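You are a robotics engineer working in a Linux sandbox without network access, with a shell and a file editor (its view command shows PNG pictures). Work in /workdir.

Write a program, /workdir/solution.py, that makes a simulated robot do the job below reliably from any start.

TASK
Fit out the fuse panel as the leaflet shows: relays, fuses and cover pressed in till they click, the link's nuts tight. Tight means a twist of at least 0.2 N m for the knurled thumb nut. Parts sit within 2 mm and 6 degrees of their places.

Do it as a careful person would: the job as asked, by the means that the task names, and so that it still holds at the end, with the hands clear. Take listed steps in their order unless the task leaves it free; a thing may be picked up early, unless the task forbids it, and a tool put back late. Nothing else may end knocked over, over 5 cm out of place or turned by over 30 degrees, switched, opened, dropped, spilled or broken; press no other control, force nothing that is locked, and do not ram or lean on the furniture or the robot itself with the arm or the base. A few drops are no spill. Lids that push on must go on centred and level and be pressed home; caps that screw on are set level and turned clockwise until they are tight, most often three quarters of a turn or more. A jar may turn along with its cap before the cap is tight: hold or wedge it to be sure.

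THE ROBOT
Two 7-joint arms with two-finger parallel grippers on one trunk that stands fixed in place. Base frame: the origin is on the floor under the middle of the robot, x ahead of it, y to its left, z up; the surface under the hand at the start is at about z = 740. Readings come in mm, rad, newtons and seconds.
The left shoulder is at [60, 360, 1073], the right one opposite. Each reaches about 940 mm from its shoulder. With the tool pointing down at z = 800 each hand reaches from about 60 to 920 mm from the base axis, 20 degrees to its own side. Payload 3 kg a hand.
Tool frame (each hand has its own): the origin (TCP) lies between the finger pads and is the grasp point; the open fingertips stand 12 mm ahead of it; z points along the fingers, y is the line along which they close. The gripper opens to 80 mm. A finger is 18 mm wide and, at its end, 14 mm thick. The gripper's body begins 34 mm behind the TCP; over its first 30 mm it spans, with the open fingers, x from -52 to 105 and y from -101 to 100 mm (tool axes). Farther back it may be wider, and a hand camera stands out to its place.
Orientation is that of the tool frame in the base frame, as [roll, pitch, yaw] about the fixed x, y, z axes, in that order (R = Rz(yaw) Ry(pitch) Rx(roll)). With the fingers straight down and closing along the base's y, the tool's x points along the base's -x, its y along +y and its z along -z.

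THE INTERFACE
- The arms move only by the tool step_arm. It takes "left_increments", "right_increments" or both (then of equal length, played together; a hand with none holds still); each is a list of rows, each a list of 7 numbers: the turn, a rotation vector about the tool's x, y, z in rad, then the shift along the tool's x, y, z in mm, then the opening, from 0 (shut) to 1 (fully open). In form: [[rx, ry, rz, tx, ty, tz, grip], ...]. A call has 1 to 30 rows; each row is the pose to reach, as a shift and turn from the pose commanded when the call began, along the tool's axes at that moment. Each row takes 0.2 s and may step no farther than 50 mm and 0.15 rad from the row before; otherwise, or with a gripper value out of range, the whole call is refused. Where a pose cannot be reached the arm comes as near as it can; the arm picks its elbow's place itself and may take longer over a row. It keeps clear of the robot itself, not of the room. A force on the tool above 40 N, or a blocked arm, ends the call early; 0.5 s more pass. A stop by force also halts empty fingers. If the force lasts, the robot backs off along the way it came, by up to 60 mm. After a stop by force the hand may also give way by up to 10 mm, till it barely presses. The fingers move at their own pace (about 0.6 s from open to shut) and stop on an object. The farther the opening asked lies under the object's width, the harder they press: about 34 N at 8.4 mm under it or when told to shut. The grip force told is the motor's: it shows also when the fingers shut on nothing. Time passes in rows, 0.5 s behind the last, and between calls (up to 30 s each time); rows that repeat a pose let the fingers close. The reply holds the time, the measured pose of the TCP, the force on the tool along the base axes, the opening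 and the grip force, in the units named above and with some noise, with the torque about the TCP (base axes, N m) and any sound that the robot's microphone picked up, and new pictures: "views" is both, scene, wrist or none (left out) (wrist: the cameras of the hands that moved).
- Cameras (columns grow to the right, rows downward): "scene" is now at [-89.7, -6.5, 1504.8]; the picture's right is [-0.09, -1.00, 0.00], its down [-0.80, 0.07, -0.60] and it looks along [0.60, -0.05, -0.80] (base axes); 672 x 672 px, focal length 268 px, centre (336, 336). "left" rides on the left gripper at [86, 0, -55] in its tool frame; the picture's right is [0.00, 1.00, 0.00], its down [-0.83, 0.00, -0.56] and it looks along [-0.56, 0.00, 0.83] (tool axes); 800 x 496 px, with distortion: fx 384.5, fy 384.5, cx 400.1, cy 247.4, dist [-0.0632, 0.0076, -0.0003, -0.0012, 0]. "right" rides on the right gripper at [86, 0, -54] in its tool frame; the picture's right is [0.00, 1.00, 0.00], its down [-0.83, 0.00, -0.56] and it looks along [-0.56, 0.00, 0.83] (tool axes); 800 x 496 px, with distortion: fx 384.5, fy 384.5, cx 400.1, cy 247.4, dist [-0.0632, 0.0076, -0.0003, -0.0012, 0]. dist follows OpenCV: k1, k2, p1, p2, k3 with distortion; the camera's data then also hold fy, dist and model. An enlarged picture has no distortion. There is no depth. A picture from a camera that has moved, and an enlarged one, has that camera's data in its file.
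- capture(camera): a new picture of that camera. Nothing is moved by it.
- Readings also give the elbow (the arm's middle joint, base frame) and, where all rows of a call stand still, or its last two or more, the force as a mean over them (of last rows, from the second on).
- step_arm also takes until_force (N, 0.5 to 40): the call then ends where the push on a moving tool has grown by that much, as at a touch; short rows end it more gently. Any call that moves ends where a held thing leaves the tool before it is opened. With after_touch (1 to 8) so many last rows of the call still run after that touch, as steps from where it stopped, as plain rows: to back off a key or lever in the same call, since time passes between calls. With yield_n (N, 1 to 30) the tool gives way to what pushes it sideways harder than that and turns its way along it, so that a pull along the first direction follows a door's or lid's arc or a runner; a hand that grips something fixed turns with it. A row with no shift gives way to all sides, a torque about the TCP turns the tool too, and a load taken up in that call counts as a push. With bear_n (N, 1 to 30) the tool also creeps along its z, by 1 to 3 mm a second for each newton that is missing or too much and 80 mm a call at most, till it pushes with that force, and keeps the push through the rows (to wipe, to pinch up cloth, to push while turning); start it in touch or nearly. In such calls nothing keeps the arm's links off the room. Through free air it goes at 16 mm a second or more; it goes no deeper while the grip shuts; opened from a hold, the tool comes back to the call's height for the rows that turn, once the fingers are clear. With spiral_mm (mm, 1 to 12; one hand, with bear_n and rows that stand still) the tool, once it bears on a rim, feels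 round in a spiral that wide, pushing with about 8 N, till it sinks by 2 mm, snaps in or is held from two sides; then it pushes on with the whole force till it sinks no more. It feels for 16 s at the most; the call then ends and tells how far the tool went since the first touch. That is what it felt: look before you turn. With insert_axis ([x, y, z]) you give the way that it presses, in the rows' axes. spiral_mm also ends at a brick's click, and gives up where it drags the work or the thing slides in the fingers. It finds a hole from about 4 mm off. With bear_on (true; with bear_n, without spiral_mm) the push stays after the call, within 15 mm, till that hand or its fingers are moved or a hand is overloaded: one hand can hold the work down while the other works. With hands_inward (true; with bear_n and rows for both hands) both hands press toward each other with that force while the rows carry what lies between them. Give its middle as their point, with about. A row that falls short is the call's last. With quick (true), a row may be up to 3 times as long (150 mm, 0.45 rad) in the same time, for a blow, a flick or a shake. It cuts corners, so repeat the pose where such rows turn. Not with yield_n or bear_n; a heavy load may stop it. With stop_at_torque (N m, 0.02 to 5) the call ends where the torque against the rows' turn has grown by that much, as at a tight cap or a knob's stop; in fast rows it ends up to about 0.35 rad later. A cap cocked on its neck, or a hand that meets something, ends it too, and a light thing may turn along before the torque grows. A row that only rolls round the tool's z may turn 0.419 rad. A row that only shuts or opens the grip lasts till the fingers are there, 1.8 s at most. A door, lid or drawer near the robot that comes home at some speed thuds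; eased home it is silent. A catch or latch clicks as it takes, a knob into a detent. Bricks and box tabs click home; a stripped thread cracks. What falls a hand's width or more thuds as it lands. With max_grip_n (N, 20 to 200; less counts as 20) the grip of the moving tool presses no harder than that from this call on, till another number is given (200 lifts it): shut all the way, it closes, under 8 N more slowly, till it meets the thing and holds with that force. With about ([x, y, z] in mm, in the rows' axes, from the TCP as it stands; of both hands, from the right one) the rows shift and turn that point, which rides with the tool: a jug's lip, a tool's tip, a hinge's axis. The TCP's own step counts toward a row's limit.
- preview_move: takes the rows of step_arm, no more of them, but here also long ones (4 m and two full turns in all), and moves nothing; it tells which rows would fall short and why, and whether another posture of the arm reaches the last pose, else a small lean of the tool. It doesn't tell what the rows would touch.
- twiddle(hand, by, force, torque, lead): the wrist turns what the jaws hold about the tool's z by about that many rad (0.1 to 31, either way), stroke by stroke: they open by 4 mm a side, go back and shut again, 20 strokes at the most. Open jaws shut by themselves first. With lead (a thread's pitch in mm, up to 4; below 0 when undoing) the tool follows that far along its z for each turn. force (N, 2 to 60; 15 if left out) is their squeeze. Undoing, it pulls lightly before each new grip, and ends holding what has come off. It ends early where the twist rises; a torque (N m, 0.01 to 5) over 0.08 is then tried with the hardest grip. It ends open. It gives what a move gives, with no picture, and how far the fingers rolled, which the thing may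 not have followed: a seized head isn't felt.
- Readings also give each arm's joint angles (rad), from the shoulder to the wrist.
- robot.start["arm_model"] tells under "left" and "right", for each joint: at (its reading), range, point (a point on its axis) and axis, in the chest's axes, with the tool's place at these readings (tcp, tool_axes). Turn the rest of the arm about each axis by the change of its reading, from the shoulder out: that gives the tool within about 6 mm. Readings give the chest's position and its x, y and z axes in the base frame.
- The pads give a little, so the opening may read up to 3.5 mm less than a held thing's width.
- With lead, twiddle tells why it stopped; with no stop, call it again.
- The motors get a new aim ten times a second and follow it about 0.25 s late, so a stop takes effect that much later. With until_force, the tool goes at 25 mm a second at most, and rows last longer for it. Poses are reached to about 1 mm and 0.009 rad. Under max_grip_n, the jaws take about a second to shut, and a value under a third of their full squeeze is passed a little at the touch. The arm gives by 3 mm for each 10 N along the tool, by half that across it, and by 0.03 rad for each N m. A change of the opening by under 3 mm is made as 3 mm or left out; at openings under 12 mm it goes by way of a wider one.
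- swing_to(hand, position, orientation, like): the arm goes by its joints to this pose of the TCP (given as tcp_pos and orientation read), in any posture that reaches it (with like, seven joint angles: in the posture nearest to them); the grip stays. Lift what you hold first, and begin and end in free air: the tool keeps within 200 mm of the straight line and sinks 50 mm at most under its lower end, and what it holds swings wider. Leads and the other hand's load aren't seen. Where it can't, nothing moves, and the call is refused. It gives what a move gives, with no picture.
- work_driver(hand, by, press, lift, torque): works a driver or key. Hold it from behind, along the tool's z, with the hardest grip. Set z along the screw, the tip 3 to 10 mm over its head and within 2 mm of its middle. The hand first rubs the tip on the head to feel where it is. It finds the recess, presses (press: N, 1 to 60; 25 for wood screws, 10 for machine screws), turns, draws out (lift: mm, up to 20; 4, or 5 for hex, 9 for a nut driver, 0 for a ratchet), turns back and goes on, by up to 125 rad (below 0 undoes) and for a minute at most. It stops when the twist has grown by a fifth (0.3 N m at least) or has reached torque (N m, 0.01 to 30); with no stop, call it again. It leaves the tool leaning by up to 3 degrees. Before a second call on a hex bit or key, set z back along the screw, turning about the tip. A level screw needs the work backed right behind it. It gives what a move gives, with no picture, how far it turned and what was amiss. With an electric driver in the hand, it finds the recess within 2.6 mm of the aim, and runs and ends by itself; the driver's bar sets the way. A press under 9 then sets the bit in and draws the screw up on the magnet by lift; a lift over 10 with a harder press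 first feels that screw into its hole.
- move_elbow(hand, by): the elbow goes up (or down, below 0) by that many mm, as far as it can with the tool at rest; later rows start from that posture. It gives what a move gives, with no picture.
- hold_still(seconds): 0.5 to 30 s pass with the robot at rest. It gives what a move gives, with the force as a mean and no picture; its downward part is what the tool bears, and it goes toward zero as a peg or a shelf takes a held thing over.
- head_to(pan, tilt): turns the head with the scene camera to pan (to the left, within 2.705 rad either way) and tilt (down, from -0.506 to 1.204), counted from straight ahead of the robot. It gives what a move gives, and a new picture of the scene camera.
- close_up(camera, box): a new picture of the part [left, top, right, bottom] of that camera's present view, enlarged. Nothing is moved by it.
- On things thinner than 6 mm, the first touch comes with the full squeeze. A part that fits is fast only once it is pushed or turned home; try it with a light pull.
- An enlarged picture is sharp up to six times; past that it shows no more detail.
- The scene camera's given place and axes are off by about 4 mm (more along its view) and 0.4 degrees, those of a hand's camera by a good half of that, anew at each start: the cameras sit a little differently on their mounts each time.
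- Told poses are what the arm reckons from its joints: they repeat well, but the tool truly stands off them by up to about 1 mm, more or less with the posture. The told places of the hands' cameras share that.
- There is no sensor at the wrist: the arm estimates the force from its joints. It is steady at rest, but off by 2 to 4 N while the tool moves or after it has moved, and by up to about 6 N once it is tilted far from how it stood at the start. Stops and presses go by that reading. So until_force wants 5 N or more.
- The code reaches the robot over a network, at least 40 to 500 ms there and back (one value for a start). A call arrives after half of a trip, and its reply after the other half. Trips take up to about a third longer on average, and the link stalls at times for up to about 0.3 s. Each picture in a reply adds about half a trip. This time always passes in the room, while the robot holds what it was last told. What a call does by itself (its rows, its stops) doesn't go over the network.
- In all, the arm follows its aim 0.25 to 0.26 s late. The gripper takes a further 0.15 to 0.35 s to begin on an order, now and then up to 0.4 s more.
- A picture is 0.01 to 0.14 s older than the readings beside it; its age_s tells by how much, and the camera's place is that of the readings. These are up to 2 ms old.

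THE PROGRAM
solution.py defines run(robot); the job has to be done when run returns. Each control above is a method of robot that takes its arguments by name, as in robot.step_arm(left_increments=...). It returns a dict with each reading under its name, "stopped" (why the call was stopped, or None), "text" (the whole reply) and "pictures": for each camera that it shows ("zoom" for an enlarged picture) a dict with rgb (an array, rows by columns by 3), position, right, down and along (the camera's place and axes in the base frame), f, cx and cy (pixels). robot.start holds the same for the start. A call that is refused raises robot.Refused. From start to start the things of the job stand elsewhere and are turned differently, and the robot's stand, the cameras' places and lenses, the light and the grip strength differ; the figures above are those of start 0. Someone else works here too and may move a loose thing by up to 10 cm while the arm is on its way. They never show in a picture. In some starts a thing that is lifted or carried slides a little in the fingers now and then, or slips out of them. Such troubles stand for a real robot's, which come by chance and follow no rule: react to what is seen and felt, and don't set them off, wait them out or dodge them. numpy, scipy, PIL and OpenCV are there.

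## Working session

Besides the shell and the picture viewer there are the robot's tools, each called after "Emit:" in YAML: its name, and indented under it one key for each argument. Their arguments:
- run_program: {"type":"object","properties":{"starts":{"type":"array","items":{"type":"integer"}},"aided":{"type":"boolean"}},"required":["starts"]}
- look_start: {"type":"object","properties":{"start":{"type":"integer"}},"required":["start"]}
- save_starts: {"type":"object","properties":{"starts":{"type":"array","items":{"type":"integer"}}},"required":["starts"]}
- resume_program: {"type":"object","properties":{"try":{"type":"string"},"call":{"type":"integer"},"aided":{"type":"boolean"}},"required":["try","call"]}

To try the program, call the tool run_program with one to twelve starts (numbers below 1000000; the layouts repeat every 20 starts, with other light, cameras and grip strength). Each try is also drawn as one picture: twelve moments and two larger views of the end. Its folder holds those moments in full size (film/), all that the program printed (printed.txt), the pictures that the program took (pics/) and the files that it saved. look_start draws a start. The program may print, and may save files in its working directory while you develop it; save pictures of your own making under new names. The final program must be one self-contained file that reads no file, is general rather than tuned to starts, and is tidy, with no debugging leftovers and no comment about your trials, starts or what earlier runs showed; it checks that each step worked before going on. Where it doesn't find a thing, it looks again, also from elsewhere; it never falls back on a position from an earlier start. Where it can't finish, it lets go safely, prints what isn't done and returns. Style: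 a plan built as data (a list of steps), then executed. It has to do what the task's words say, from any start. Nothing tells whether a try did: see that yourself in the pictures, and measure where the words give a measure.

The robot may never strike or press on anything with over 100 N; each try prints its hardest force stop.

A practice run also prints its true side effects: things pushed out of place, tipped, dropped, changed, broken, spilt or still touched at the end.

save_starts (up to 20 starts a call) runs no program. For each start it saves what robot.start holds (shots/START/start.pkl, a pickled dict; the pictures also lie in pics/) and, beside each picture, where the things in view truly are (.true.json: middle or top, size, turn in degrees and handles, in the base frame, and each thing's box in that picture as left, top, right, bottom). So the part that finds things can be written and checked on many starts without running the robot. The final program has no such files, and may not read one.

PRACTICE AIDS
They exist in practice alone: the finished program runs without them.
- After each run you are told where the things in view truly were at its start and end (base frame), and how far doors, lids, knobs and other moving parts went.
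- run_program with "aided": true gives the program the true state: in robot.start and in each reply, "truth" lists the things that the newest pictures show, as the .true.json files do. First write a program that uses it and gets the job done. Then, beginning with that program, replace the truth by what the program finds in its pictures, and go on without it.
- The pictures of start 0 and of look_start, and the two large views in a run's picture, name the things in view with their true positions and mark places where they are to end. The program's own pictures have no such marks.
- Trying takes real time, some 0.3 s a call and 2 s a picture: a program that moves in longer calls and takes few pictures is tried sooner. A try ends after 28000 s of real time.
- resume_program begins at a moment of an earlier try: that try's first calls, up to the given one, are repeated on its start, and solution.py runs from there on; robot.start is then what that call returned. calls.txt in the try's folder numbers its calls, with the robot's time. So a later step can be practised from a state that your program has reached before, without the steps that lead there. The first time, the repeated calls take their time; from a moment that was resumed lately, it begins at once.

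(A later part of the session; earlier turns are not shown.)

```bash
cd /workdir && wc -l src/*.py dev_tail.py && cat mk.sh && cat dev_tail.py
```

```text
   191 src/a_math.py
   182 src/b_shapes.py
   310 src/c_vision.py
   129 src/c_vision2.py
   122 src/d_chain.py
   282 src/e_arms.py
   108 src/f_kinds.py
   202 src/g_cell.py
   170 src/g_look.py
   200 src/h_grasp.py
   169 src/i_handle.py
   114 src/j_fit.py
    97 src/k_plan.py
    88 dev_tail.py
  2364 total
#!/bin/bash
# mk.sh final | mk.sh "python settings"
cd /workdir
if [ "$1" = final ]; then cat src/*.py > solution.py; else
{ cat src/*.py; echo; echo "VERBOSE=0;ONLY=();MORE=();KEEP=('sight','examine_load','measure_panel','height_over_seat')"; echo "$1"; cat dev_tail.py; } > solution.py; fi
python3 -m py_compile solution.py && python3 -m pyflakes solution.py 2>/dev/null | head


# ================================================================ DEV
import time, pickle, os, traceback, functools
np.set_printoptions(precision=1, suppress=True, linewidth=200)
cv2.setNumThreads(1)
LOG = open('log.txt', 'w', buffering=1)
T0 = time.time(); STATE = dict(depth=0, calls=0, truth={}, cell=None, pic=0)
_print = print
def say(*a): _print(f"{STATE['calls']:4d} {STATE.get('clock',0):5.0f}" + ' ' * (1 + 2 * STATE['depth']), *a, file=LOG)
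def print(*a): say('!!', *a); _print(f"[{STATE['calls']}]", *a)
OFF = {'fuse': 6.35, 'relay': 5.5, 'thumb nut': 6, 'battery link': 1.5, 'cover': 0}
def terr(part, p):
    T = [x for x in STATE['truth'].values() if part.kind.name in x['name'] and 'board' not in x['name'] and 'panel' not in x['name'] and (part.kind not in (FUSE_KIND, RELAY_KIND) or part.colour in x['name'])]
    if not T or p is None: return ''
    c = apply(p, (0, 0, -OFF[part.kind.name])); x = min(T, key=lambda x: length(c - x['centre']))
    return f"terr{c - x['centre']}"
class Spy:
    def __init__(s, r): s.r = r; s.start = r.start; s.Refused = r.Refused
    def __getattr__(s, k):
        f = getattr(s.r, k)
        def g(**kw):
            STATE['calls'] += 1
            try: o = f(**kw)
            except s.r.Refused as e: say('REFUSED', k, e); raise
            if 'clock' in o: STATE['clock'] = o['clock']
            if k == 'close_up': STATE['pic'] += 1
            if o.get('truth'): STATE['truth'] = {(t['name'], i): t for i, t in enumerate(o['truth'])}
            extra = [l for l in o['text'].split('\n') if l and not l.startswith(('left_', 'right_', 'chest', 'head pan', 'clock', 'left joints', 'right joints'))] if k != 'close_up' else []
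            h = kw.get('hand') or ('left' if 'left_increments' in kw else 'right')
            opts = {a: b for a, b in kw.items() if a in ('bear_n', 'until_force')}
            if k != 'close_up' and (extra or VERBOSE): say('.', k, h, opts, np.array(o[h + '_tcp_pos']), 'F', np.array(o[h + '_ft_force']), 'gap', o[h + '_finger_gap'], *[e.replace('the force on the tool changed by as much as was asked','TOUCH').split('; the commanded pose now')[0][:200] for e in extra])
            return o
        return g
def traced(name, after=None, before=None):
    f = globals()[name]
    def g(*a, **k):
        say('>', name, *[str(x) if isinstance(x, (Part, Job)) else x.name for x in a if isinstance(x, (Part, Job, Arm))], before(*a) if before else '')
        STATE['depth'] += 1
        try:
            r = f(*a, **k)
            if after: say('=', after(r, *a))
            return r
        finally: STATE['depth'] -= 1
    globals()[name] = g
_fit = fit
def fit(shape, guesses, pictures, screens=Boxes(), *a, **k):
    r = _fit(shape, guesses, pictures, screens, *a, **k); STATE['last'] = r[0]
    import sys as _s
    who = _s._getframe(1).f_code.co_name
    if who in KEEP:
        p = pictures[0]; im = (255 * (p.rgb[..., ::-1] / 255.) ** 0.7).astype('u1').copy()
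        for u in outline(shape, r[0].pose[None], p, screens).pixels: cv2.circle(im, tuple((u * 16).round().astype(int)), 20, (255, 0, 255), -1, cv2.LINE_AA, 4)
        cv2.imwrite(f"fit_{STATE['calls']:04d}_{who}.jpg", im[::-1, ::-1], [1, 80])
    return r
def sup(): l = STATE['last']; return f"sup{l.support:.2f}/{l.amount:.0f}"
def gdesc(g): return 'None' if g is None else f"{g.part} {g.arm.name} h{g.part.kind.handles.index(g.handle)} cost{g.cost:.1f} tilt{tilt_of(g.tool):.2f} genes{np.round(g.genes,2).tolist()} at{g.tool[:3,3]}"
def gripdesc(arm): g = inverse(arm.grip); return f"h{arm.load.kind.handles.index(arm.handle) if arm.handle else None} in tool{g[:3,3]} up{np.round(g[:3,2],2).tolist()} gap{arm.gap}"
traced('best_grasp', lambda r, *a: gdesc(r))
traced('inspect', lambda r, arm, part: f"{part.pose[:3,3]} {sup()} {terr(part, part.pose)}")
traced('sight', lambda r, arm, part, e, *a: f"{sup()} d{(STATE['last'].pose-e)[:3,3]} a{apart(STATE['last'].pose,e)[1]:.3f} {terr(part, r)}")
traced('close_in', lambda r, arm, part, h, t: f"miss{(arm.tool-t)[:3,3]} gap{arm.gap}")
traced('examine_load', lambda r, arm: f"{gripdesc(arm)} {sup()} {terr(arm.load, arm.load_pose())}")
traced('measure_panel', lambda r, arm, c: f"{arm.cell.panel[:3,3]} yaw{np.degrees(heading(arm.cell.panel)):.2f} {sup()}")
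traced('height_over_seat', lambda r, arm, part: f"{r} {sup()}")
traced('hand_over', before=lambda e, g, f: f"cost{f[0]:.1f} h{g.load.kind.handles.index(f[1])} tilt{tilt_of(f[2]):.2f}")
traced('lower_into_seat', lambda r, e, arm: f"click {r} off{(arm.load_pose()-e.cell.panel@e.seat)[:3,3]} F{arm.force}")
traced('press', lambda r, arm, *a: f"click {r} F{arm.force} z{arm.load_pose()[2,3]-arm.cell.panel[2,3] if arm.load else 0:.1f}")
traced('survey', lambda r, c: f"panel{c.panel[:3,3]} missing{[str(p) for p in c.parts if p.pose is None]} cpu{time.process_time():.0f}")
for n in ('work_on', 'pick_up', 'put_down', 'look_for', 'survey_zone', 'tighten', 'press_again') + MORE: traced(n)
_glide = Arm.glide
def glide(self, target, *a, **k):
    r = _glide(self, target, *a, **k)
    if VERBOSE and r: say('  aimerr', (self.tool - target)[:3, 3], f'{apart(self.tool, target)[1]:.3f}')
    return r
Arm.glide = glide
_run = run
def run(robot):
    global make_plan
    mp = make_plan
    if ONLY:
        def make_plan():
            plan = mp()
            for i, job in enumerate(j for s in plan for j in s.jobs): job.done = i not in ONLY
            return plan
    try: _run(Spy(robot))
    except Exception: say(traceback.format_exc()); raise
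    finally: _print(f"real{time.time()-T0:.0f} cpu{time.process_time():.0f} clock{STATE.get('clock',0):.0f} calls{STATE['calls']} pics{STATE['pic']}")
```

```bash
cd /workdir && cat src/a_math.py src/b_shapes.py src/c_vision.py
```

```text
"""Fit out the fuse panel: relays, fuses, battery link, thumb nuts and cover.

Lengths are in mm and angles in rad. Poses are 4x4 matrices, in the robot's base
frame unless a name says otherwise. A part's own frame is the one it has once fitted:
x away from the robot, y to the left, z up.
"""
import itertools
from collections import namedtuple
from contextlib import suppress

import cv2
import numpy as np
from scipy.spatial.transform import Rotation

# ---------------------------------------------------------------- poses and boxes

X, Y, Z = np.eye(3)
PI = np.pi


def dot(a, b):
    return np.einsum('...i,...i->...', a, b)


def length(v):
    return np.sqrt(dot(v, v))


def unit(v):
    return v / (length(v)[..., None] + 1e-12)


def largest(v):
    return np.maximum(np.maximum(v[..., 0], v[..., 1]), v[..., 2])


def pose(rotation=np.eye(3), position=(0, 0, 0)):
    rotation, position = np.asarray(rotation, float), np.asarray(position, float)
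    out = np.zeros(np.broadcast_shapes(rotation.shape[:-2], position.shape[:-1]) + (4, 4))
    out[..., :3, :3], out[..., :3, 3], out[..., 3, 3] = rotation, position, 1
    return out


def shift(x=0.0, y=0.0, z=0.0):
    return pose(position=np.stack(np.broadcast_arrays(x, y, z), -1))


def turn(vector):
    return pose(Rotation.from_rotvec(vector).as_matrix())


def turns(angles, axis):
    return turn(np.multiply.outer(angles, axis))


HALF_TURN = turn(PI * Z)


def inverse(p):
    back = np.swapaxes(p[..., :3, :3], -1, -2)
    return pose(back, -(back @ p[..., :3, 3:])[..., 0])


def apply(p, points):
    return np.asarray(points) @ np.swapaxes(p[..., :3, :3], -1, -2) + (
        p[:3, 3] if p.ndim == 2 else p[..., None, :3, 3])


def rotation_vector(p):
    return Rotation.from_matrix(p[..., :3, :3]).as_rotvec()


def nudge(six):
    """The pose of a shift (first three numbers) and a rotation vector (last three)."""
    return pose(Rotation.from_rotvec(six[3:]).as_matrix(), six[:3])


def as_six(p):
    return np.r_[p[:3, 3], rotation_vector(p)]


def apart(a, b):
    """Distance and angle between two poses."""
    six = as_six(inverse(a) @ b)
    return length(six[:3]), length(six[3:])


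def blend(a, b, share):
    return a @ nudge(share * as_six(inverse(a) @ b))


def raised(p, by):
    return shift(z=by) @ p


def heading(p):
    return np.arctan2(p[1, 0], p[0, 0])


def levelled(p):
    return shift(*p[:3, 3]) @ turn(heading(p) * Z)


def pointing_down(yaw=0.0, tilt=0.0):
    """Tool orientation: fingers down, turned by yaw, then tilted about the closing line."""
    return turn(yaw * Z) @ turn((PI + tilt) * Y)


class Boxes:
    """A set of oriented boxes."""

    def __init__(self, poses=(), halves=()):
        self.poses = np.reshape(poses, (-1, 4, 4))
        self.halves = np.reshape(halves, (-1, 3)).astype(float)

    @staticmethod
    def spanning(*spans):
        """Upright boxes, each given by its (low, high) in x, y and z."""
        spans = np.array(spans, float)
        return Boxes(pose(position=spans.mean(2)), np.ptp(spans, axis=2) / 2)

    def __add__(self, other):
        return Boxes(np.r_[self.poses, other.poses], np.r_[self.halves, other.halves])

    def __getitem__(self, which):
        return Boxes(self.poses[which], self.halves[which])

    def __len__(self):
        return len(self.halves)

    def at(self, p):
        return Boxes(p @ self.poses, self.halves)

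    def grown(self, by):
        return Boxes(self.poses, self.halves + by)

    def near(self, point, reach):
        return self[length(np.maximum(np.abs(self.local(point)) - self.halves, 0)) < reach]

    def corners(self):
        signs = np.array(list(itertools.product((-1, 1), repeat=3)))
        return apply(self.poses, signs * self.halves[:, None]).reshape(-1, 3)

    def local(self, points):
        """Points (..., 3) in every box's frame: (..., boxes, 3)."""
        back = inverse(self.poses)
        flat = np.reshape(points, (-1, 3)) @ back[:, :3, :3].reshape(-1, 3).T + back[:, :3, 3].ravel()
        return flat.reshape(np.shape(points)[:-1] + (len(self), 3))

    def distance(self, points):
        """From each point to the nearest box; below zero inside one."""
        out = np.abs(self.local(points)) - self.halves
        signed = length(np.maximum(out, 0)) + np.minimum(largest(out), 0)
        return signed.min(-1, initial=1e3)

    def hide(self, points, eye):
        """Which points lie behind a box as seen from the eye."""
        return self.each_hides(points, eye).any(-1)

    def each_hides(self, points, eye, slack=0.4):
        start = self.local(points)
        way = unit(self.local(eye) - start) + 1e-9
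        halves = np.maximum(self.halves - slack, 0.05)
        a, b = (-halves - start) / way, (halves - start) / way
        enter, leave = largest(np.minimum(a, b)), -largest(-np.maximum(a, b))
        reach = length(eye - points)[..., None]
        return (leave > enter) & (leave > 2 * slack) & (enter < reach)

    def gaps(self, other, places=np.eye(4)[None], far=30.0):
        """Gap (separating axes, at most `far`) of each box to `other`, for each place of this set."""
        mine = (places[:, None] @ self.poses).reshape(-1, 4, 4)
        halves = np.tile(self.halves, (len(places), 1))
        out = np.full(len(mine), float(far))
        rough = length(np.maximum(np.abs(other.local(mine[:, :3, 3])) - other.halves, 0))
        i, j = np.nonzero(rough < length(halves)[:, None] + far)
        rel = inverse(mine[i]) @ other.poses[j]
        r, t, a, b = rel[:, :3, :3], rel[:, :3, 3], halves[i], other.halves[j]
        size = np.abs(r)
        gap = np.maximum(largest(np.abs(t) - a - np.einsum('nij,nj->ni', size, b)),
                         largest(np.abs(np.einsum('nij,ni->nj', r, t)) - b - np.einsum('nij,ni->nj', size, a)))
        for k, m in itertools.product(range(3), repeat=2):
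            k1, k2, m1, m2 = (k + 1) % 3, (k + 2) % 3, (m + 1) % 3, (m + 2) % 3
            sine = np.hypot(r[:, k1, m], r[:, k2, m])
            across = (np.abs(t[:, k2] * r[:, k1, m] - t[:, k1] * r[:, k2, m])
                      - a[:, k1] * size[:, k2, m] - a[:, k2] * size[:, k1, m]
                      - b[:, m1] * size[:, k, m2] - b[:, m2] * size[:, k, m1])
            gap = np.where(sine > 0.02, np.maximum(gap, across / np.maximum(sine, 0.02)), gap)
        np.minimum.at(out, i, gap)
        return out.reshape(len(places), len(self))


# ---------------------------------------------------------------- what the things look like

class Shape:
    """A thing's solid boxes, and points along the edges by which it is recognised."""

    def __init__(self, spacing=2.0):
        self.spacing = spacing
        self.rows = []
        self.solid = Boxes()
        self.opaque = Boxes()

    def edge(self, points, tangents, first, second, radius=0.0, crease=1.0, tinted=True):
        """Edge points between two faces with these normals; a crease weighs less than an outline."""
        for row in zip(*np.broadcast_arrays(points, tangents, first, second)):
            self.rows.append(np.r_[np.ravel(row), radius, crease, tinted])

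    def line(self, a, b, first, second, margin=0.0, **look):
        a, b = np.array(a, float), np.array(b, float)
        span = length(b - a) - 2 * margin
        count = int(round(span / self.spacing))
        steps = margin + (np.arange(count) + 0.5) * span / max(count, 1)
        self.edge(a + steps[:, None] * unit(b - a), unit(b - a), first, second, **look)

    def box(self, centre, half, radius=0.0, margin=0.5, along=(0, 1, 2), without=None, opaque=True, **look):
        """A box with rounded edges; the edges round the face that looks toward `without` are left out."""
        centre, half, axes = np.array(centre, float), np.array(half, float), np.eye(3)
        for k, a, b in itertools.product(along, (-1, 1), (-1, 1)):
            first, second = a * axes[(k + 1) % 3], b * axes[(k + 2) % 3]
            if without is None or (first + second) @ without < 0.5:
                middle = centre + (first + second) * (half - radius)
                self.line(middle - axes[k] * half, middle + axes[k] * half, first, second,
                          margin + radius, radius=radius, **look)
        self.solid += Boxes(shift(*centre), half)
        if opaque:
            self.opaque += Boxes(shift(*centre), half - 0.3 * radius)
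        return self

    def rectangle(self, centre, half_x, half_y, **look):
        """An outline on a level face."""
        corners = np.array(centre) + np.array([(-1, -1, 0), (1, -1, 0), (1, 1, 0), (-1, 1, 0)]) * (half_x, half_y, 0)
        for a, b in zip(corners, np.roll(corners, 1, axis=0)):
            self.line(a, b, Z, Z, 1.0, **look)

    def ring(self, centre, size, face=Z, flat=False, **look):
        angles = np.linspace(0, 2 * PI, max(12, int(2 * PI * size / self.spacing)), endpoint=False)
        out = np.c_[np.cos(angles), np.sin(angles), 0 * angles]
        self.edge(np.array(centre) + size * out, np.cross(Z, out), face, face if flat else out, **look)

    def cylinder(self, size, low, high, **look):
        step = PI / 12
        for angle in np.arange(24) * step:
            out, first, second = ([np.cos(a), np.sin(a), 0] for a in (angle, angle - step / 2, angle + step / 2))
            foot = size * np.array(out)
            self.line(foot + low * Z, foot + high * Z, first, second, 1.0, crease=0.0, **look)
        bars = np.array([shift(z=(low + high) / 2) @ turn(k * PI / 6 * Z) for k in range(6)])
        self.solid += Boxes(bars, [(size, size * 0.27, (high - low) / 2)] * 6)
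        self.opaque += Boxes(bars, [(size * 0.96, size * 0.26, (high - low) / 2)] * 6)

    def done(self):
        rows = np.array(self.rows)
        self.points, self.tangents, self.first, self.second = (rows[:, k:k + 3] for k in (0, 3, 6, 9))
        self.radius, self.crease, self.tinted = rows[:, 12], rows[:, 13], rows[:, 14] > 0
        self.size = np.linalg.norm(self.solid.corners(), axis=1).max(initial=0)
        return self


def plug_shape(half, radius, pin_half, pin_places):
    """A fuse or relay: origin in the middle of the body, blades pointing down."""
    shape = Shape().box((0, 0, 0), half, radius, crease=0.5)
    long = 2 * pin_half[2]
    for x, y in pin_places:
        top = np.array([x, y, -half[2]])
        for side in (-1, 1):
            rim = top + side * pin_half[0] * X
            for face in (Y, -Y):
                shape.line(rim + pin_half[1] * face, rim + pin_half[1] * face - (long - 1.5) * Z,
                           side * X, face, 0.5, crease=0.0, tinted=False)
        for face in (Y, -Y):
            tip = top - long * Z
            shape.line(tip - (pin_half[0] - 1.5) * X, tip + (pin_half[0] - 1.5) * X, -Z, face,
                       crease=0.0, tinted=False)
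        pin = Boxes(shift(*(top - long / 2 * Z)), pin_half)
        shape.solid += pin
        shape.opaque += pin
    return shape.done()


def link_shape():
    shape = Shape(2.5).box((0, 0, -6.5), (39.8, 9, 1.5), margin=4.0, along=(0, 1), crease=0.5, tinted=False)
    shape.spacing = 1.5
    shape.box((0, 0, 0), (6.9, 9.45, 5), 1.2, crease=0.3)
    for x in (-30, 30):
        shape.ring((x, 0, -5), 3.35, flat=True, tinted=False)
    return shape.done()


def nut_shape():
    """Origin in the middle of the knob; the brass shank points down."""
    shape = Shape()
    shape.cylinder(12.8, -5, 5)
    shape.ring((0, 0, 4.4), 12.1, radius=0.6, crease=0.5)
    shape.ring((0, 0, -4.4), 12.1, -Z, radius=0.6, crease=0.5)
    shape.cylinder(7, -17, -5, tinted=False)
    shape.ring((0, 0, -17), 7, -Z, crease=0.5, tinted=False)
    shape.ring((0, 0, -17), 3, -Z, flat=True, tinted=False)
    return shape.done()


def cover_shape():
    return Shape(4.0).box((0, 0, 0), (22.2, 75, 14.6), margin=2.0, opaque=False, crease=0.6).done()


RELAY_PLACES = [(48, y) for y in (84, 36, -12)]
FUSE_PLACES = [(-28, y) for y in (96, 72, 48, 24, 0, -24)]
STUD_PLACES = [(30, -88), (-30, -88)]


def panel_shape():
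    """Origin on the bench under the middle of the plate."""
    shape = Shape(4.0).box((0, 0, 4), (67.8, 124.8, 4), 0.8, 3.0, along=(0, 1), without=-Z, crease=0.0)
    for x, y in RELAY_PLACES:
        shape.box((x, y, 16.5), (15.3, 17.3, 8.5), margin=1.0, crease=0.5)
    shape.box((-28, 36, 13.3), (23, 76, 5.3), margin=1.0, crease=0.3)
    shape.box((-28, 36, 22.9), (19.15, 71.8, 4.3), margin=1.0, without=-Z, crease=0.3)
    for x, y in FUSE_PLACES:
        shape.rectangle((x, y, 27.2), 16.1, 5.95, crease=0.3)
    shape.box((0, -88, 13.9), (45.9, 14.8, 5.9), margin=5.0, along=(0, 1), crease=0.0)
    for x, y in STUD_PLACES:
        shape.ring((x, y, 20.8), 7.95, flat=True, crease=0.5)
        shape.solid += Boxes(shift(x, y, 26), (3, 3, 6))
    return shape.done()


FUSE_HOLDERS = [(x, y) for x in (-60, 10) for y in (-50, 0, 50)]
RELAY_HOLDERS = [(78, y) for y in (-60, 0, 60)]


def board_shape(half_y, holders=()):
    shape = Shape(6.0).box((0, 0, 3), (110, half_y, 3), margin=3.0, along=(0, 1), opaque=False, crease=0.0)
    shape.spacing = 5.0
    for (x, y), half in holders:
        shape.box((x, y, 12.8), half + (6.8,), crease=0.5, tinted=False)
    return shape.done()


def leaflet_shape():
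    """Origin under the middle of the sheet's lower edge; the sheet leans back on its stand."""
    shape = Shape(8.0)
    lean = turn(0.47 * Y)
    up, face = lean[:3, 2], -lean[:3, 0]
    shape.line(-210 * Y + 2 * Z, 210 * Y + 2 * Z, face, -up, crease=0.5)
    for side in (Y, -Y):
        shape.line(210 * side, 210 * side + 290 * up, face, side)
    shape.solid = shape.opaque = Boxes(lean @ shift(4, 0, 149), (5, 210, 149)) + Boxes(shift(100, 0, 4), (97, 210, 4))
    return shape.done()


def finger_marks(opening):
    """The sharp edges of the two pads as the hand's camera sees them, in the tool frame."""
    shape = Shape(1.0)
    edges = np.array([[(8.6, 9.78, -4), (8.6, 9.78, 9.5)], [(7, 8.58, -4.46), (-7, 8.58, -4.46)],
                      [(-8.52, 1, -4.46), (-8.83, 7, -4.46)], [(8, 3, 11.41), (8, 13, 11.56)],
                      [(8.6, 14.65, -3), (8.6, 14.56, 9.5)]]) + Y * opening / 2
    for a, b in np.r_[edges, edges * (1, -1, 1)]:
        shape.line(a, b, X, X)
    return shape.done()


FUSE = plug_shape((14.55, 4.45, 10.8), 0.6, (4.05, 0.4, 6.35), [(-8.15, 0), (8.15, 0)])
RELAY = plug_shape((12, 14, 13.5), 0.8, (3.1, 0.55, 5.5), list(itertools.product((-6, 6), (-7.5, 7.5))))
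LINK, NUT, COVER, PANEL, LEAFLET = link_shape(), nut_shape(), cover_shape(), panel_shape(), leaflet_shape()
RACK = board_shape(85, [(p, (17, 7)) for p in FUSE_HOLDERS] + [(p, (14, 16)) for p in RELAY_HOLDERS])
BOARD = board_shape(90)
BENCH_HEIGHT = 740.0

# The workplace round the panel, in the panel's frame: bench, side wall, back wall and the things left of the rack.
BENCH = Boxes.spanning([(-240, 560), (-445, 1400), (-60, 0)])
ROOM = Boxes.spanning([(-1500, 700), (-645, -445), (-700, 1500)], [(560, 760), (-645, 1500), (-700, 1500)],
                      [(20, 500), (440, 1400), (0, 110)])
< truncated lines 371-393 >


def project(camera, f, centre, points):
    """Pixels and depths of points for a pinhole camera with this pose."""
    local = (points - camera[:3, 3]) @ camera[:3, :3]
    depth = np.maximum(local[..., 2], 1e-3)
    return centre + f * local[..., :2] / depth[..., None], depth


def ramp(value, low, high):
    return np.clip((value - low) / (high - low), 0, 1)


class Picture:
    """An undistorted picture, its camera, and the parts of the robot that stood in its view."""

    def __init__(self, data, lens, robot_boxes, tool=None):
        self.rgb, self.lens, self.robot_boxes, self.tool = data['rgb'], lens, robot_boxes, tool
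        self.told = told_pose(data)
        self.f, self.centre = data['f'], np.array([data['cx'], data['cy']])
        self.size = np.array(self.rgb.shape[1::-1])
        self.cache = {}

    @property
    def pose(self):
        return self.told @ self.lens.error

    def project(self, points):
        return project(self.pose, self.f, self.centre, points)

    def inside(self, pixels, border=0.0):
        within = (pixels > border) & (pixels < self.size - 1 - border)
        return within[..., 0] & within[..., 1]

    def shows(self, point, border=10.0):
        return self.inside(self.project(point)[0], border)

    def free_of(self, boxes):
        """A mask that is 0 where the robot or these boxes appear, and 1 elsewhere."""
        mask = np.ones(self.rgb.shape[:2], np.float32)
        pixels, depth = self.project((boxes + self.robot_boxes).corners().reshape(-1, 8, 3))
        for corners in pixels[depth.min(1) > 5]:
            cv2.fillConvexPoly(mask, cv2.convexHull(corners.clip(-9999, 9999).astype(np.int32)), 0.0)
        return mask

    def cached(self, key, make):
        if key not in self.cache:
            self.cache[key] = make()
        return self.cache[key]

    def tone(self, blur):
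        """Colours with the dark ones spread out, smoothed by `blur` pixels."""
        curve = (np.arange(256, dtype=np.float32) / 255) ** 0.6
        return self.cached(('tone', blur), lambda: cv2.GaussianBlur(curve[self.rgb], (0, 0), blur))

    def grain(self, blur):
        tone = self.tone(blur)
        return self.cached(('grain', blur),
                           lambda: np.median(np.linalg.norm(tone[::4, 2::4] - tone[::4, :-2:4], axis=2)))

    def colours(self):
        """Hue in degrees, saturation, and brightness against that of the surroundings."""
        rgb = cv2.GaussianBlur(self.rgb.astype(np.float32) / 255, (0, 0), 1.0) * self.lens.balance
        hue, saturation, value = cv2.split(cv2.cvtColor(rgb, cv2.COLOR_RGB2HSV))
        small = cv2.resize(value, None, fx=0.125, fy=0.125, interpolation=cv2.INTER_AREA)
        bright = np.maximum(small, np.percentile(small, 45))
        around = cv2.resize(cv2.GaussianBlur(bright, (0, 0), 14), tuple(self.size))
        return hue, saturation, value / around

    def likeness(self, colour):
        """For each pixel, from 0 to 1, how much it looks like this colour."""
        def make():
            hue, saturation, value = self.cached('colours', self.colours)
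            centre, width, saturations, values = COLOURS[colour]
            off = np.abs((hue - centre + 180) % 360 - 180)
            out = ramp(off, width + 5, width)
            for x, (a, b, c, d) in ((saturation, saturations), (value, values)):
                out = out * np.minimum(ramp(x, a, b), ramp(x, d, c))
            return out.astype(np.float32)
        return self.cached(colour, make)


# Hue and its half width; then where saturation and brightness begin to fit, fit, cease to fit and no longer do.
COLOURS = {
    'green': (130, 25, (0.08, 0.25, 8, 9), (0.15, 0.3, 8, 9)),
    'yellow': (53, 10, (0.25, 0.5, 8, 9), (0.25, 0.5, 8, 9)),
    'orange': (23, 7, (0.45, 0.65, 8, 9), (0.25, 0.5, 8, 9)),
    'red': (2, 9, (0.25, 0.45, 8, 9), (0.15, 0.3, 8, 9)),
    'blue': (220, 14, (0.15, 0.35, 8, 9), (0.1, 0.2, 8, 9)),
    'black': (0, 180, (-2, -1, 0.35, 0.5), (-2, -1, 0.36, 0.52)),
    'grey': (0, 180, (-2, -1, 0.12, 0.25), (0.15, 0.28, 0.88, 1.02)),
    'wood': (34, 8, (0.15, 0.3, 0.6, 0.7), (0.3, 0.5, 8, 9)),
}


def sample(image, pixels):
    """Bilinear values of an image at pixels (..., 2)."""
    flat = pixels.reshape(-1, 2).astype(np.float32)
    padded = np.zeros((len(flat) // 1024 * 1024 + 1024, 2), np.float32)
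    padded[:len(flat)] = flat
    out = cv2.remap(image, padded.reshape(-1, 1024, 2), None, cv2.INTER_LINEAR, borderMode=cv2.BORDER_REPLICATE)
    return out.reshape((-1,) + image.shape[2:])[:len(flat)].reshape(pixels.shape[:-1] + image.shape[2:])


Outline = namedtuple('Outline', 'which points pixels normals depth weight rim tinted')


def outline(shape, poses, picture, screens):
    """The edge points of a shape, at each of several poses, that the picture should show."""
    eye = picture.pose[:3, 3]
    eyes = apply(inverse(poses), eye[None])[:, 0]
    sight = unit(eyes[:, None] - shape.points)
    a, b = dot(sight, shape.first), dot(sight, shape.second)
    rim = (a > 0) != (b > 0)
    weight = np.where(rim, 1.0, shape.crease * (np.minimum(a, b) > 0.12))
    weight = weight * np.sqrt(1 - np.minimum(dot(sight, shape.tangents) ** 2, 1))
    which, k = np.nonzero(weight > 0.15)
    rim, weight = rim[which, k], weight[which, k]
    corner = shape.first[k] + shape.second[k]
    out = unit(np.cross(shape.tangents[k], sight[which, k]))
    out *= np.where(dot(out, corner) < 0, -1, 1)[:, None]
    local = shape.points[k] + shape.radius[k, None] * np.where(rim[:, None], out, unit(corner))
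    points = np.einsum('nij,nj->ni', poses[which, :3, :3], local) + poses[which, :3, 3]
    pixels, depth = picture.project(points)
    keep = picture.inside(pixels, 5)
    keep[keep] = ~shape.opaque.hide(local[keep], eyes[which[keep]])
    screens = screens + picture.robot_boxes
    near = screens.grown(shape.size + 1).each_hides(poses[:, :3, 3], eye).any(0)
    keep[keep] = ~screens[near].hide(points[keep], eye)
    along = np.einsum('nij,nj->ni', poses[which, :3, :3], shape.tangents[k])
    outward = np.einsum('nij,nj->ni', poses[which, :3, :3], out)
    normals = unit(picture.project(points + 0.1 * along)[0] - pixels)[:, ::-1] * (1, -1)
    normals *= np.where(dot(picture.project(points + 0.1 * outward)[0] - pixels, normals) < 0, -1, 1)[:, None]
    return Outline(*(x[keep] for x in (which, points, pixels, normals, depth, weight, rim, shape.tinted[k])))


def nearest_edges(picture, line, offsets, window, colour):
    """Search across each outline point for the picture's edge: how far off (pixels) and how clear it is."""
    reach = max(2.0, window * picture.f / np.median(line.depth))
    step = max(0.5, reach / 8)
    blur = 0.8 if step < 1.2 else 1.5 if step < 2.5 else 3.0
    span = max(1, int(round(0.9 / step)))
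    count = int(np.ceil(reach / step)) + span + 1
    steps = np.arange(-count, count + 1) * step
    across = (line.pixels + offsets)[:, None] + line.normals[:, None] * steps[:, None]
    along = line.normals[:, None, ::-1] * (1, -1) * 2.2 * blur
    profile = sum(sample(picture.tone(blur), across + k * along) for k in (-1, 0, 1)) / 3
    slope = length(profile[:, 2 * span:] - profile[:, :-2 * span])
    steps = steps[span + 1:-span - 1]
    before, middle, after = slope[:, :-2], slope[:, 1:-1], slope[:, 2:]
    floor = 0.008 + 1.5 * picture.grain(blur)
    clear = middle ** 2 / (middle ** 2 + floor ** 2) * (middle > before) * (middle >= after)
    if colour is not None:
        like = picture.likeness(colour)
        depth = line.normals[:, None] * (2.5 + 1.2 * step)
        centres = across[:, span + 1:-span - 1]
        within, beyond = sample(like, centres - depth), sample(like, centres + depth)
        fits = np.where(line.rim[:, None], within * (1 - 0.6 * beyond), np.maximum(within, beyond))
        clear = clear * np.where(line.tinted[:, None], 0.45 + 0.55 * fits, 1 - 0.5 * np.minimum(within, beyond))
    best = (clear * middle ** 0.3 * np.exp(-0.5 * (steps / (0.6 * reach)) ** 2)).argmax(1)
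    a, b, c, clear = (x[np.arange(len(best)), best] for x in (before, middle, after, clear))
    return steps[best] + step * np.clip(0.5 * (a - c) / np.minimum(a - 2 * b + c, -1e-9), -1, 1), clear, reach


def edge_rates(picture, line, origins):
    """How many pixels each outline point moves across its edge for a shift of it, and for a turn about an origin."""
    slant = (line.pixels - picture.centre) / picture.f
    rates = np.c_[line.normals, -dot(line.normals, slant)] * (picture.f / line.depth)[:, None]
    rates = rates @ picture.pose[:3, :3].T
    return np.c_[rates, np.cross(line.points - origins, rates)]


Fit = namedtuple('Fit', 'pose support evidence amount')
FREE = (30, 30, 30, 1, 1, 1)
FLAT = (30, 30, 0.02, 1e-4, 1e-4, 1)
COARSE, FINE = (4, 4, 3, 2, 1.5, 1, 0.7, 0.5), (1.5, 1, 0.7, 0.5, 0.35)


def fit(shape, guesses, pictures, screens=Boxes(), colour=None, windows=COARSE, freedom=FREE, axes=np.eye(3),
        slop=0.5):
    """Pull each guessed pose onto the pictures' edges; returns the fits, the best first.

    `freedom` is how far a pose may stray along and about `axes`. Every picture may sit
    `slop` mm off, since the arm's idea of its pose changes with its posture.
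    A fit's amount is how much of its edges should show, its support the share of them
    that was found, and its evidence what speaks for it less what speaks against it.
    """
    poses = np.reshape(guesses, (-1, 4, 4)).copy()
    n, size = len(poses), 6 + 2 * len(pictures)
    state = np.zeros((n, size))
    spread = np.r_[freedom, [slop] * (size - 6)]
    for window in tuple(windows) + (None,):
        normal, pull = np.tile(np.diag(spread ** -2.0), (n, 1, 1)), -state / spread ** 2
        found, total = np.zeros(n), np.zeros(n)
        for index, picture in enumerate(pictures):
            line = outline(shape, poses, picture, screens)
            if not len(line.which):
                continue
            scale = picture.f / np.median(line.depth)
            columns = np.r_[:6, 6 + 2 * index, 7 + 2 * index]
            off, clear, reach = nearest_edges(picture, line, state[line.which][:, columns[6:]] * scale,
                                              window or 0.5, colour)
            tolerance = max(0.9, 0.3 * scale)
            found += np.bincount(line.which, line.weight * clear * np.exp(-0.5 * (off / tolerance) ** 2), n)
            total += np.bincount(line.which, line.weight, n)
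            rates = edge_rates(picture, line, poses[line.which, :3, 3])
            rates = np.c_[rates[:, :3] @ axes, rates[:, 3:] @ axes, line.normals * scale]
            weight = line.weight * clear / (1 + (off / (0.35 * reach)) ** 2) / (0.5 + 0.2 * reach) ** 2
            bounds = np.searchsorted(line.which, np.arange(n + 1))
            for k in range(n):
                rows = slice(bounds[k], bounds[k + 1])
                weighted = rates[rows].T * weight[rows]
                normal[k][np.ix_(columns, columns)] += weighted @ rates[rows]
                pull[k, columns] += weighted @ off[rows]
        if window is not None:
            damping = np.diag(np.r_[[1 / window ** 2] * 3, [(shape.size / 2 / window) ** 2] * 3, np.zeros(size - 6)])
            change = np.linalg.solve(normal + 0.5 * damping, pull[..., None])[..., 0]
            state += change
            poses[:, :3, 3] += change[:, :3] @ axes.T
            poses[:, :3, :3] = Rotation.from_rotvec(change[:, 3:6] @ axes.T).as_matrix() @ poses[:, :3, :3]
    fits = [Fit(p, f / (t + 5), f - 0.35 * t, t) for p, f, t in zip(poses, found, total)]
    return sorted(fits, key=lambda one: -one.evidence)


CELL = 2.5


Patches = namedtuple('Patches', 'picture like free')


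def patches(pictures, colour, known=Boxes(), outlined=False):
    """Where the pictures show a colour, known things apart; `outlined` leaves out shadows, which have no sharp rim."""
    found = []
    for picture in pictures:
        like, free = picture.likeness(colour), picture.free_of(known)
        if outlined:
            tone = picture.tone(1.2).mean(2)
            detail = np.abs(tone - cv2.GaussianBlur(tone, (0, 0), 1.5))
            sharp = cv2.erode((detail > 0.003 + 3 * np.median(detail)) * free, np.ones((2, 2)))
            reach = 14 * picture.f / max(100, (picture.pose[2, 3] - BENCH_HEIGHT) / 0.85)
            outside = cv2.distanceTransform((sharp < 0.5).astype(np.uint8), cv2.DIST_L2, 5) > reach
            like = like * (cv2.distanceTransform((~outside).astype(np.uint8), cv2.DIST_L2, 5) > reach)
        found.append(Patches(picture, like.astype(np.float32), free))
    return found


def top_view(views, frame, area, height):
    """A level map of how much each place looks like the patches' colour, and of how well it was seen at all."""
    xs, ys = (np.arange(low, high, CELL) for low, high in area)
    grid = apply(frame, np.stack(np.broadcast_arrays(xs[:, None], ys, height), -1).reshape(-1, 3))
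    like, seen = np.zeros((2, len(grid)), np.float32)
    for view in views:
        pixels = view.picture.project(grid)[0]
        within = view.picture.inside(pixels)
        weight = sample(view.free, pixels[within])
        like[within] += weight * sample(view.like, pixels[within])
        seen[within] += weight
    often = np.minimum(seen / min(2, len(views)), 1) ** 2
    return (like / (seen + 0.05)).reshape(len(xs), -1), often.reshape(len(xs), -1)


def mean_over(patch, image):
    return cv2.filter2D(image, -1, (patch / patch.sum()).astype(np.float32), borderType=cv2.BORDER_CONSTANT)


def places(views, footprint, frame, area, heights, yaws=(0.0,), count=4, rim=14.0):
    """Where a patch with this footprint stands out from its surroundings: (score, pose), best first."""
    size = np.linalg.norm(footprint.corners()[:, :2], axis=1).max()
    steps = np.arange(-int((size + rim) / CELL), int((size + rim) / CELL) + 1) * CELL
    around = np.stack(np.broadcast_arrays(steps[:, None], steps, 0.0), -1)
    flat = Boxes(pose(footprint.poses[:, :3, :3], footprint.poses[:, :3, 3] * (1, 1, 0)), footprint.halves)
    outside = [flat.at(turn(yaw * Z)).distance(around) for yaw in yaws]
    scores = []
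    for height in heights:
        like, seen = top_view(views, frame, area, height)
        for distance in outside:
            within, beyond = distance <= 0, (distance > 0.5 * rim) & (distance < rim)
            scores.append(mean_over(within, like * seen) / (mean_over(within, seen) + 0.2)
                          - (mean_over(beyond, like * seen) + 0.05) / (mean_over(beyond, seen) + 0.1))
    which, best = np.argmax(scores, axis=0), np.max(scores, axis=0)
    found = []
    for _ in range(count):
        i, j = np.unravel_index(best.argmax(), best.shape)
        level, yaw = divmod(which[i, j], len(yaws))
        spot = shift(area[0][0] + i * CELL, area[1][0] + j * CELL, heights[level])
        found.append((best[i, j], frame @ spot @ turn(yaws[yaw] * Z)))
        cv2.circle(best, (int(j), int(i)), int(max(22, 0.3 * size) / CELL), -1.0, -1)
    return found
```

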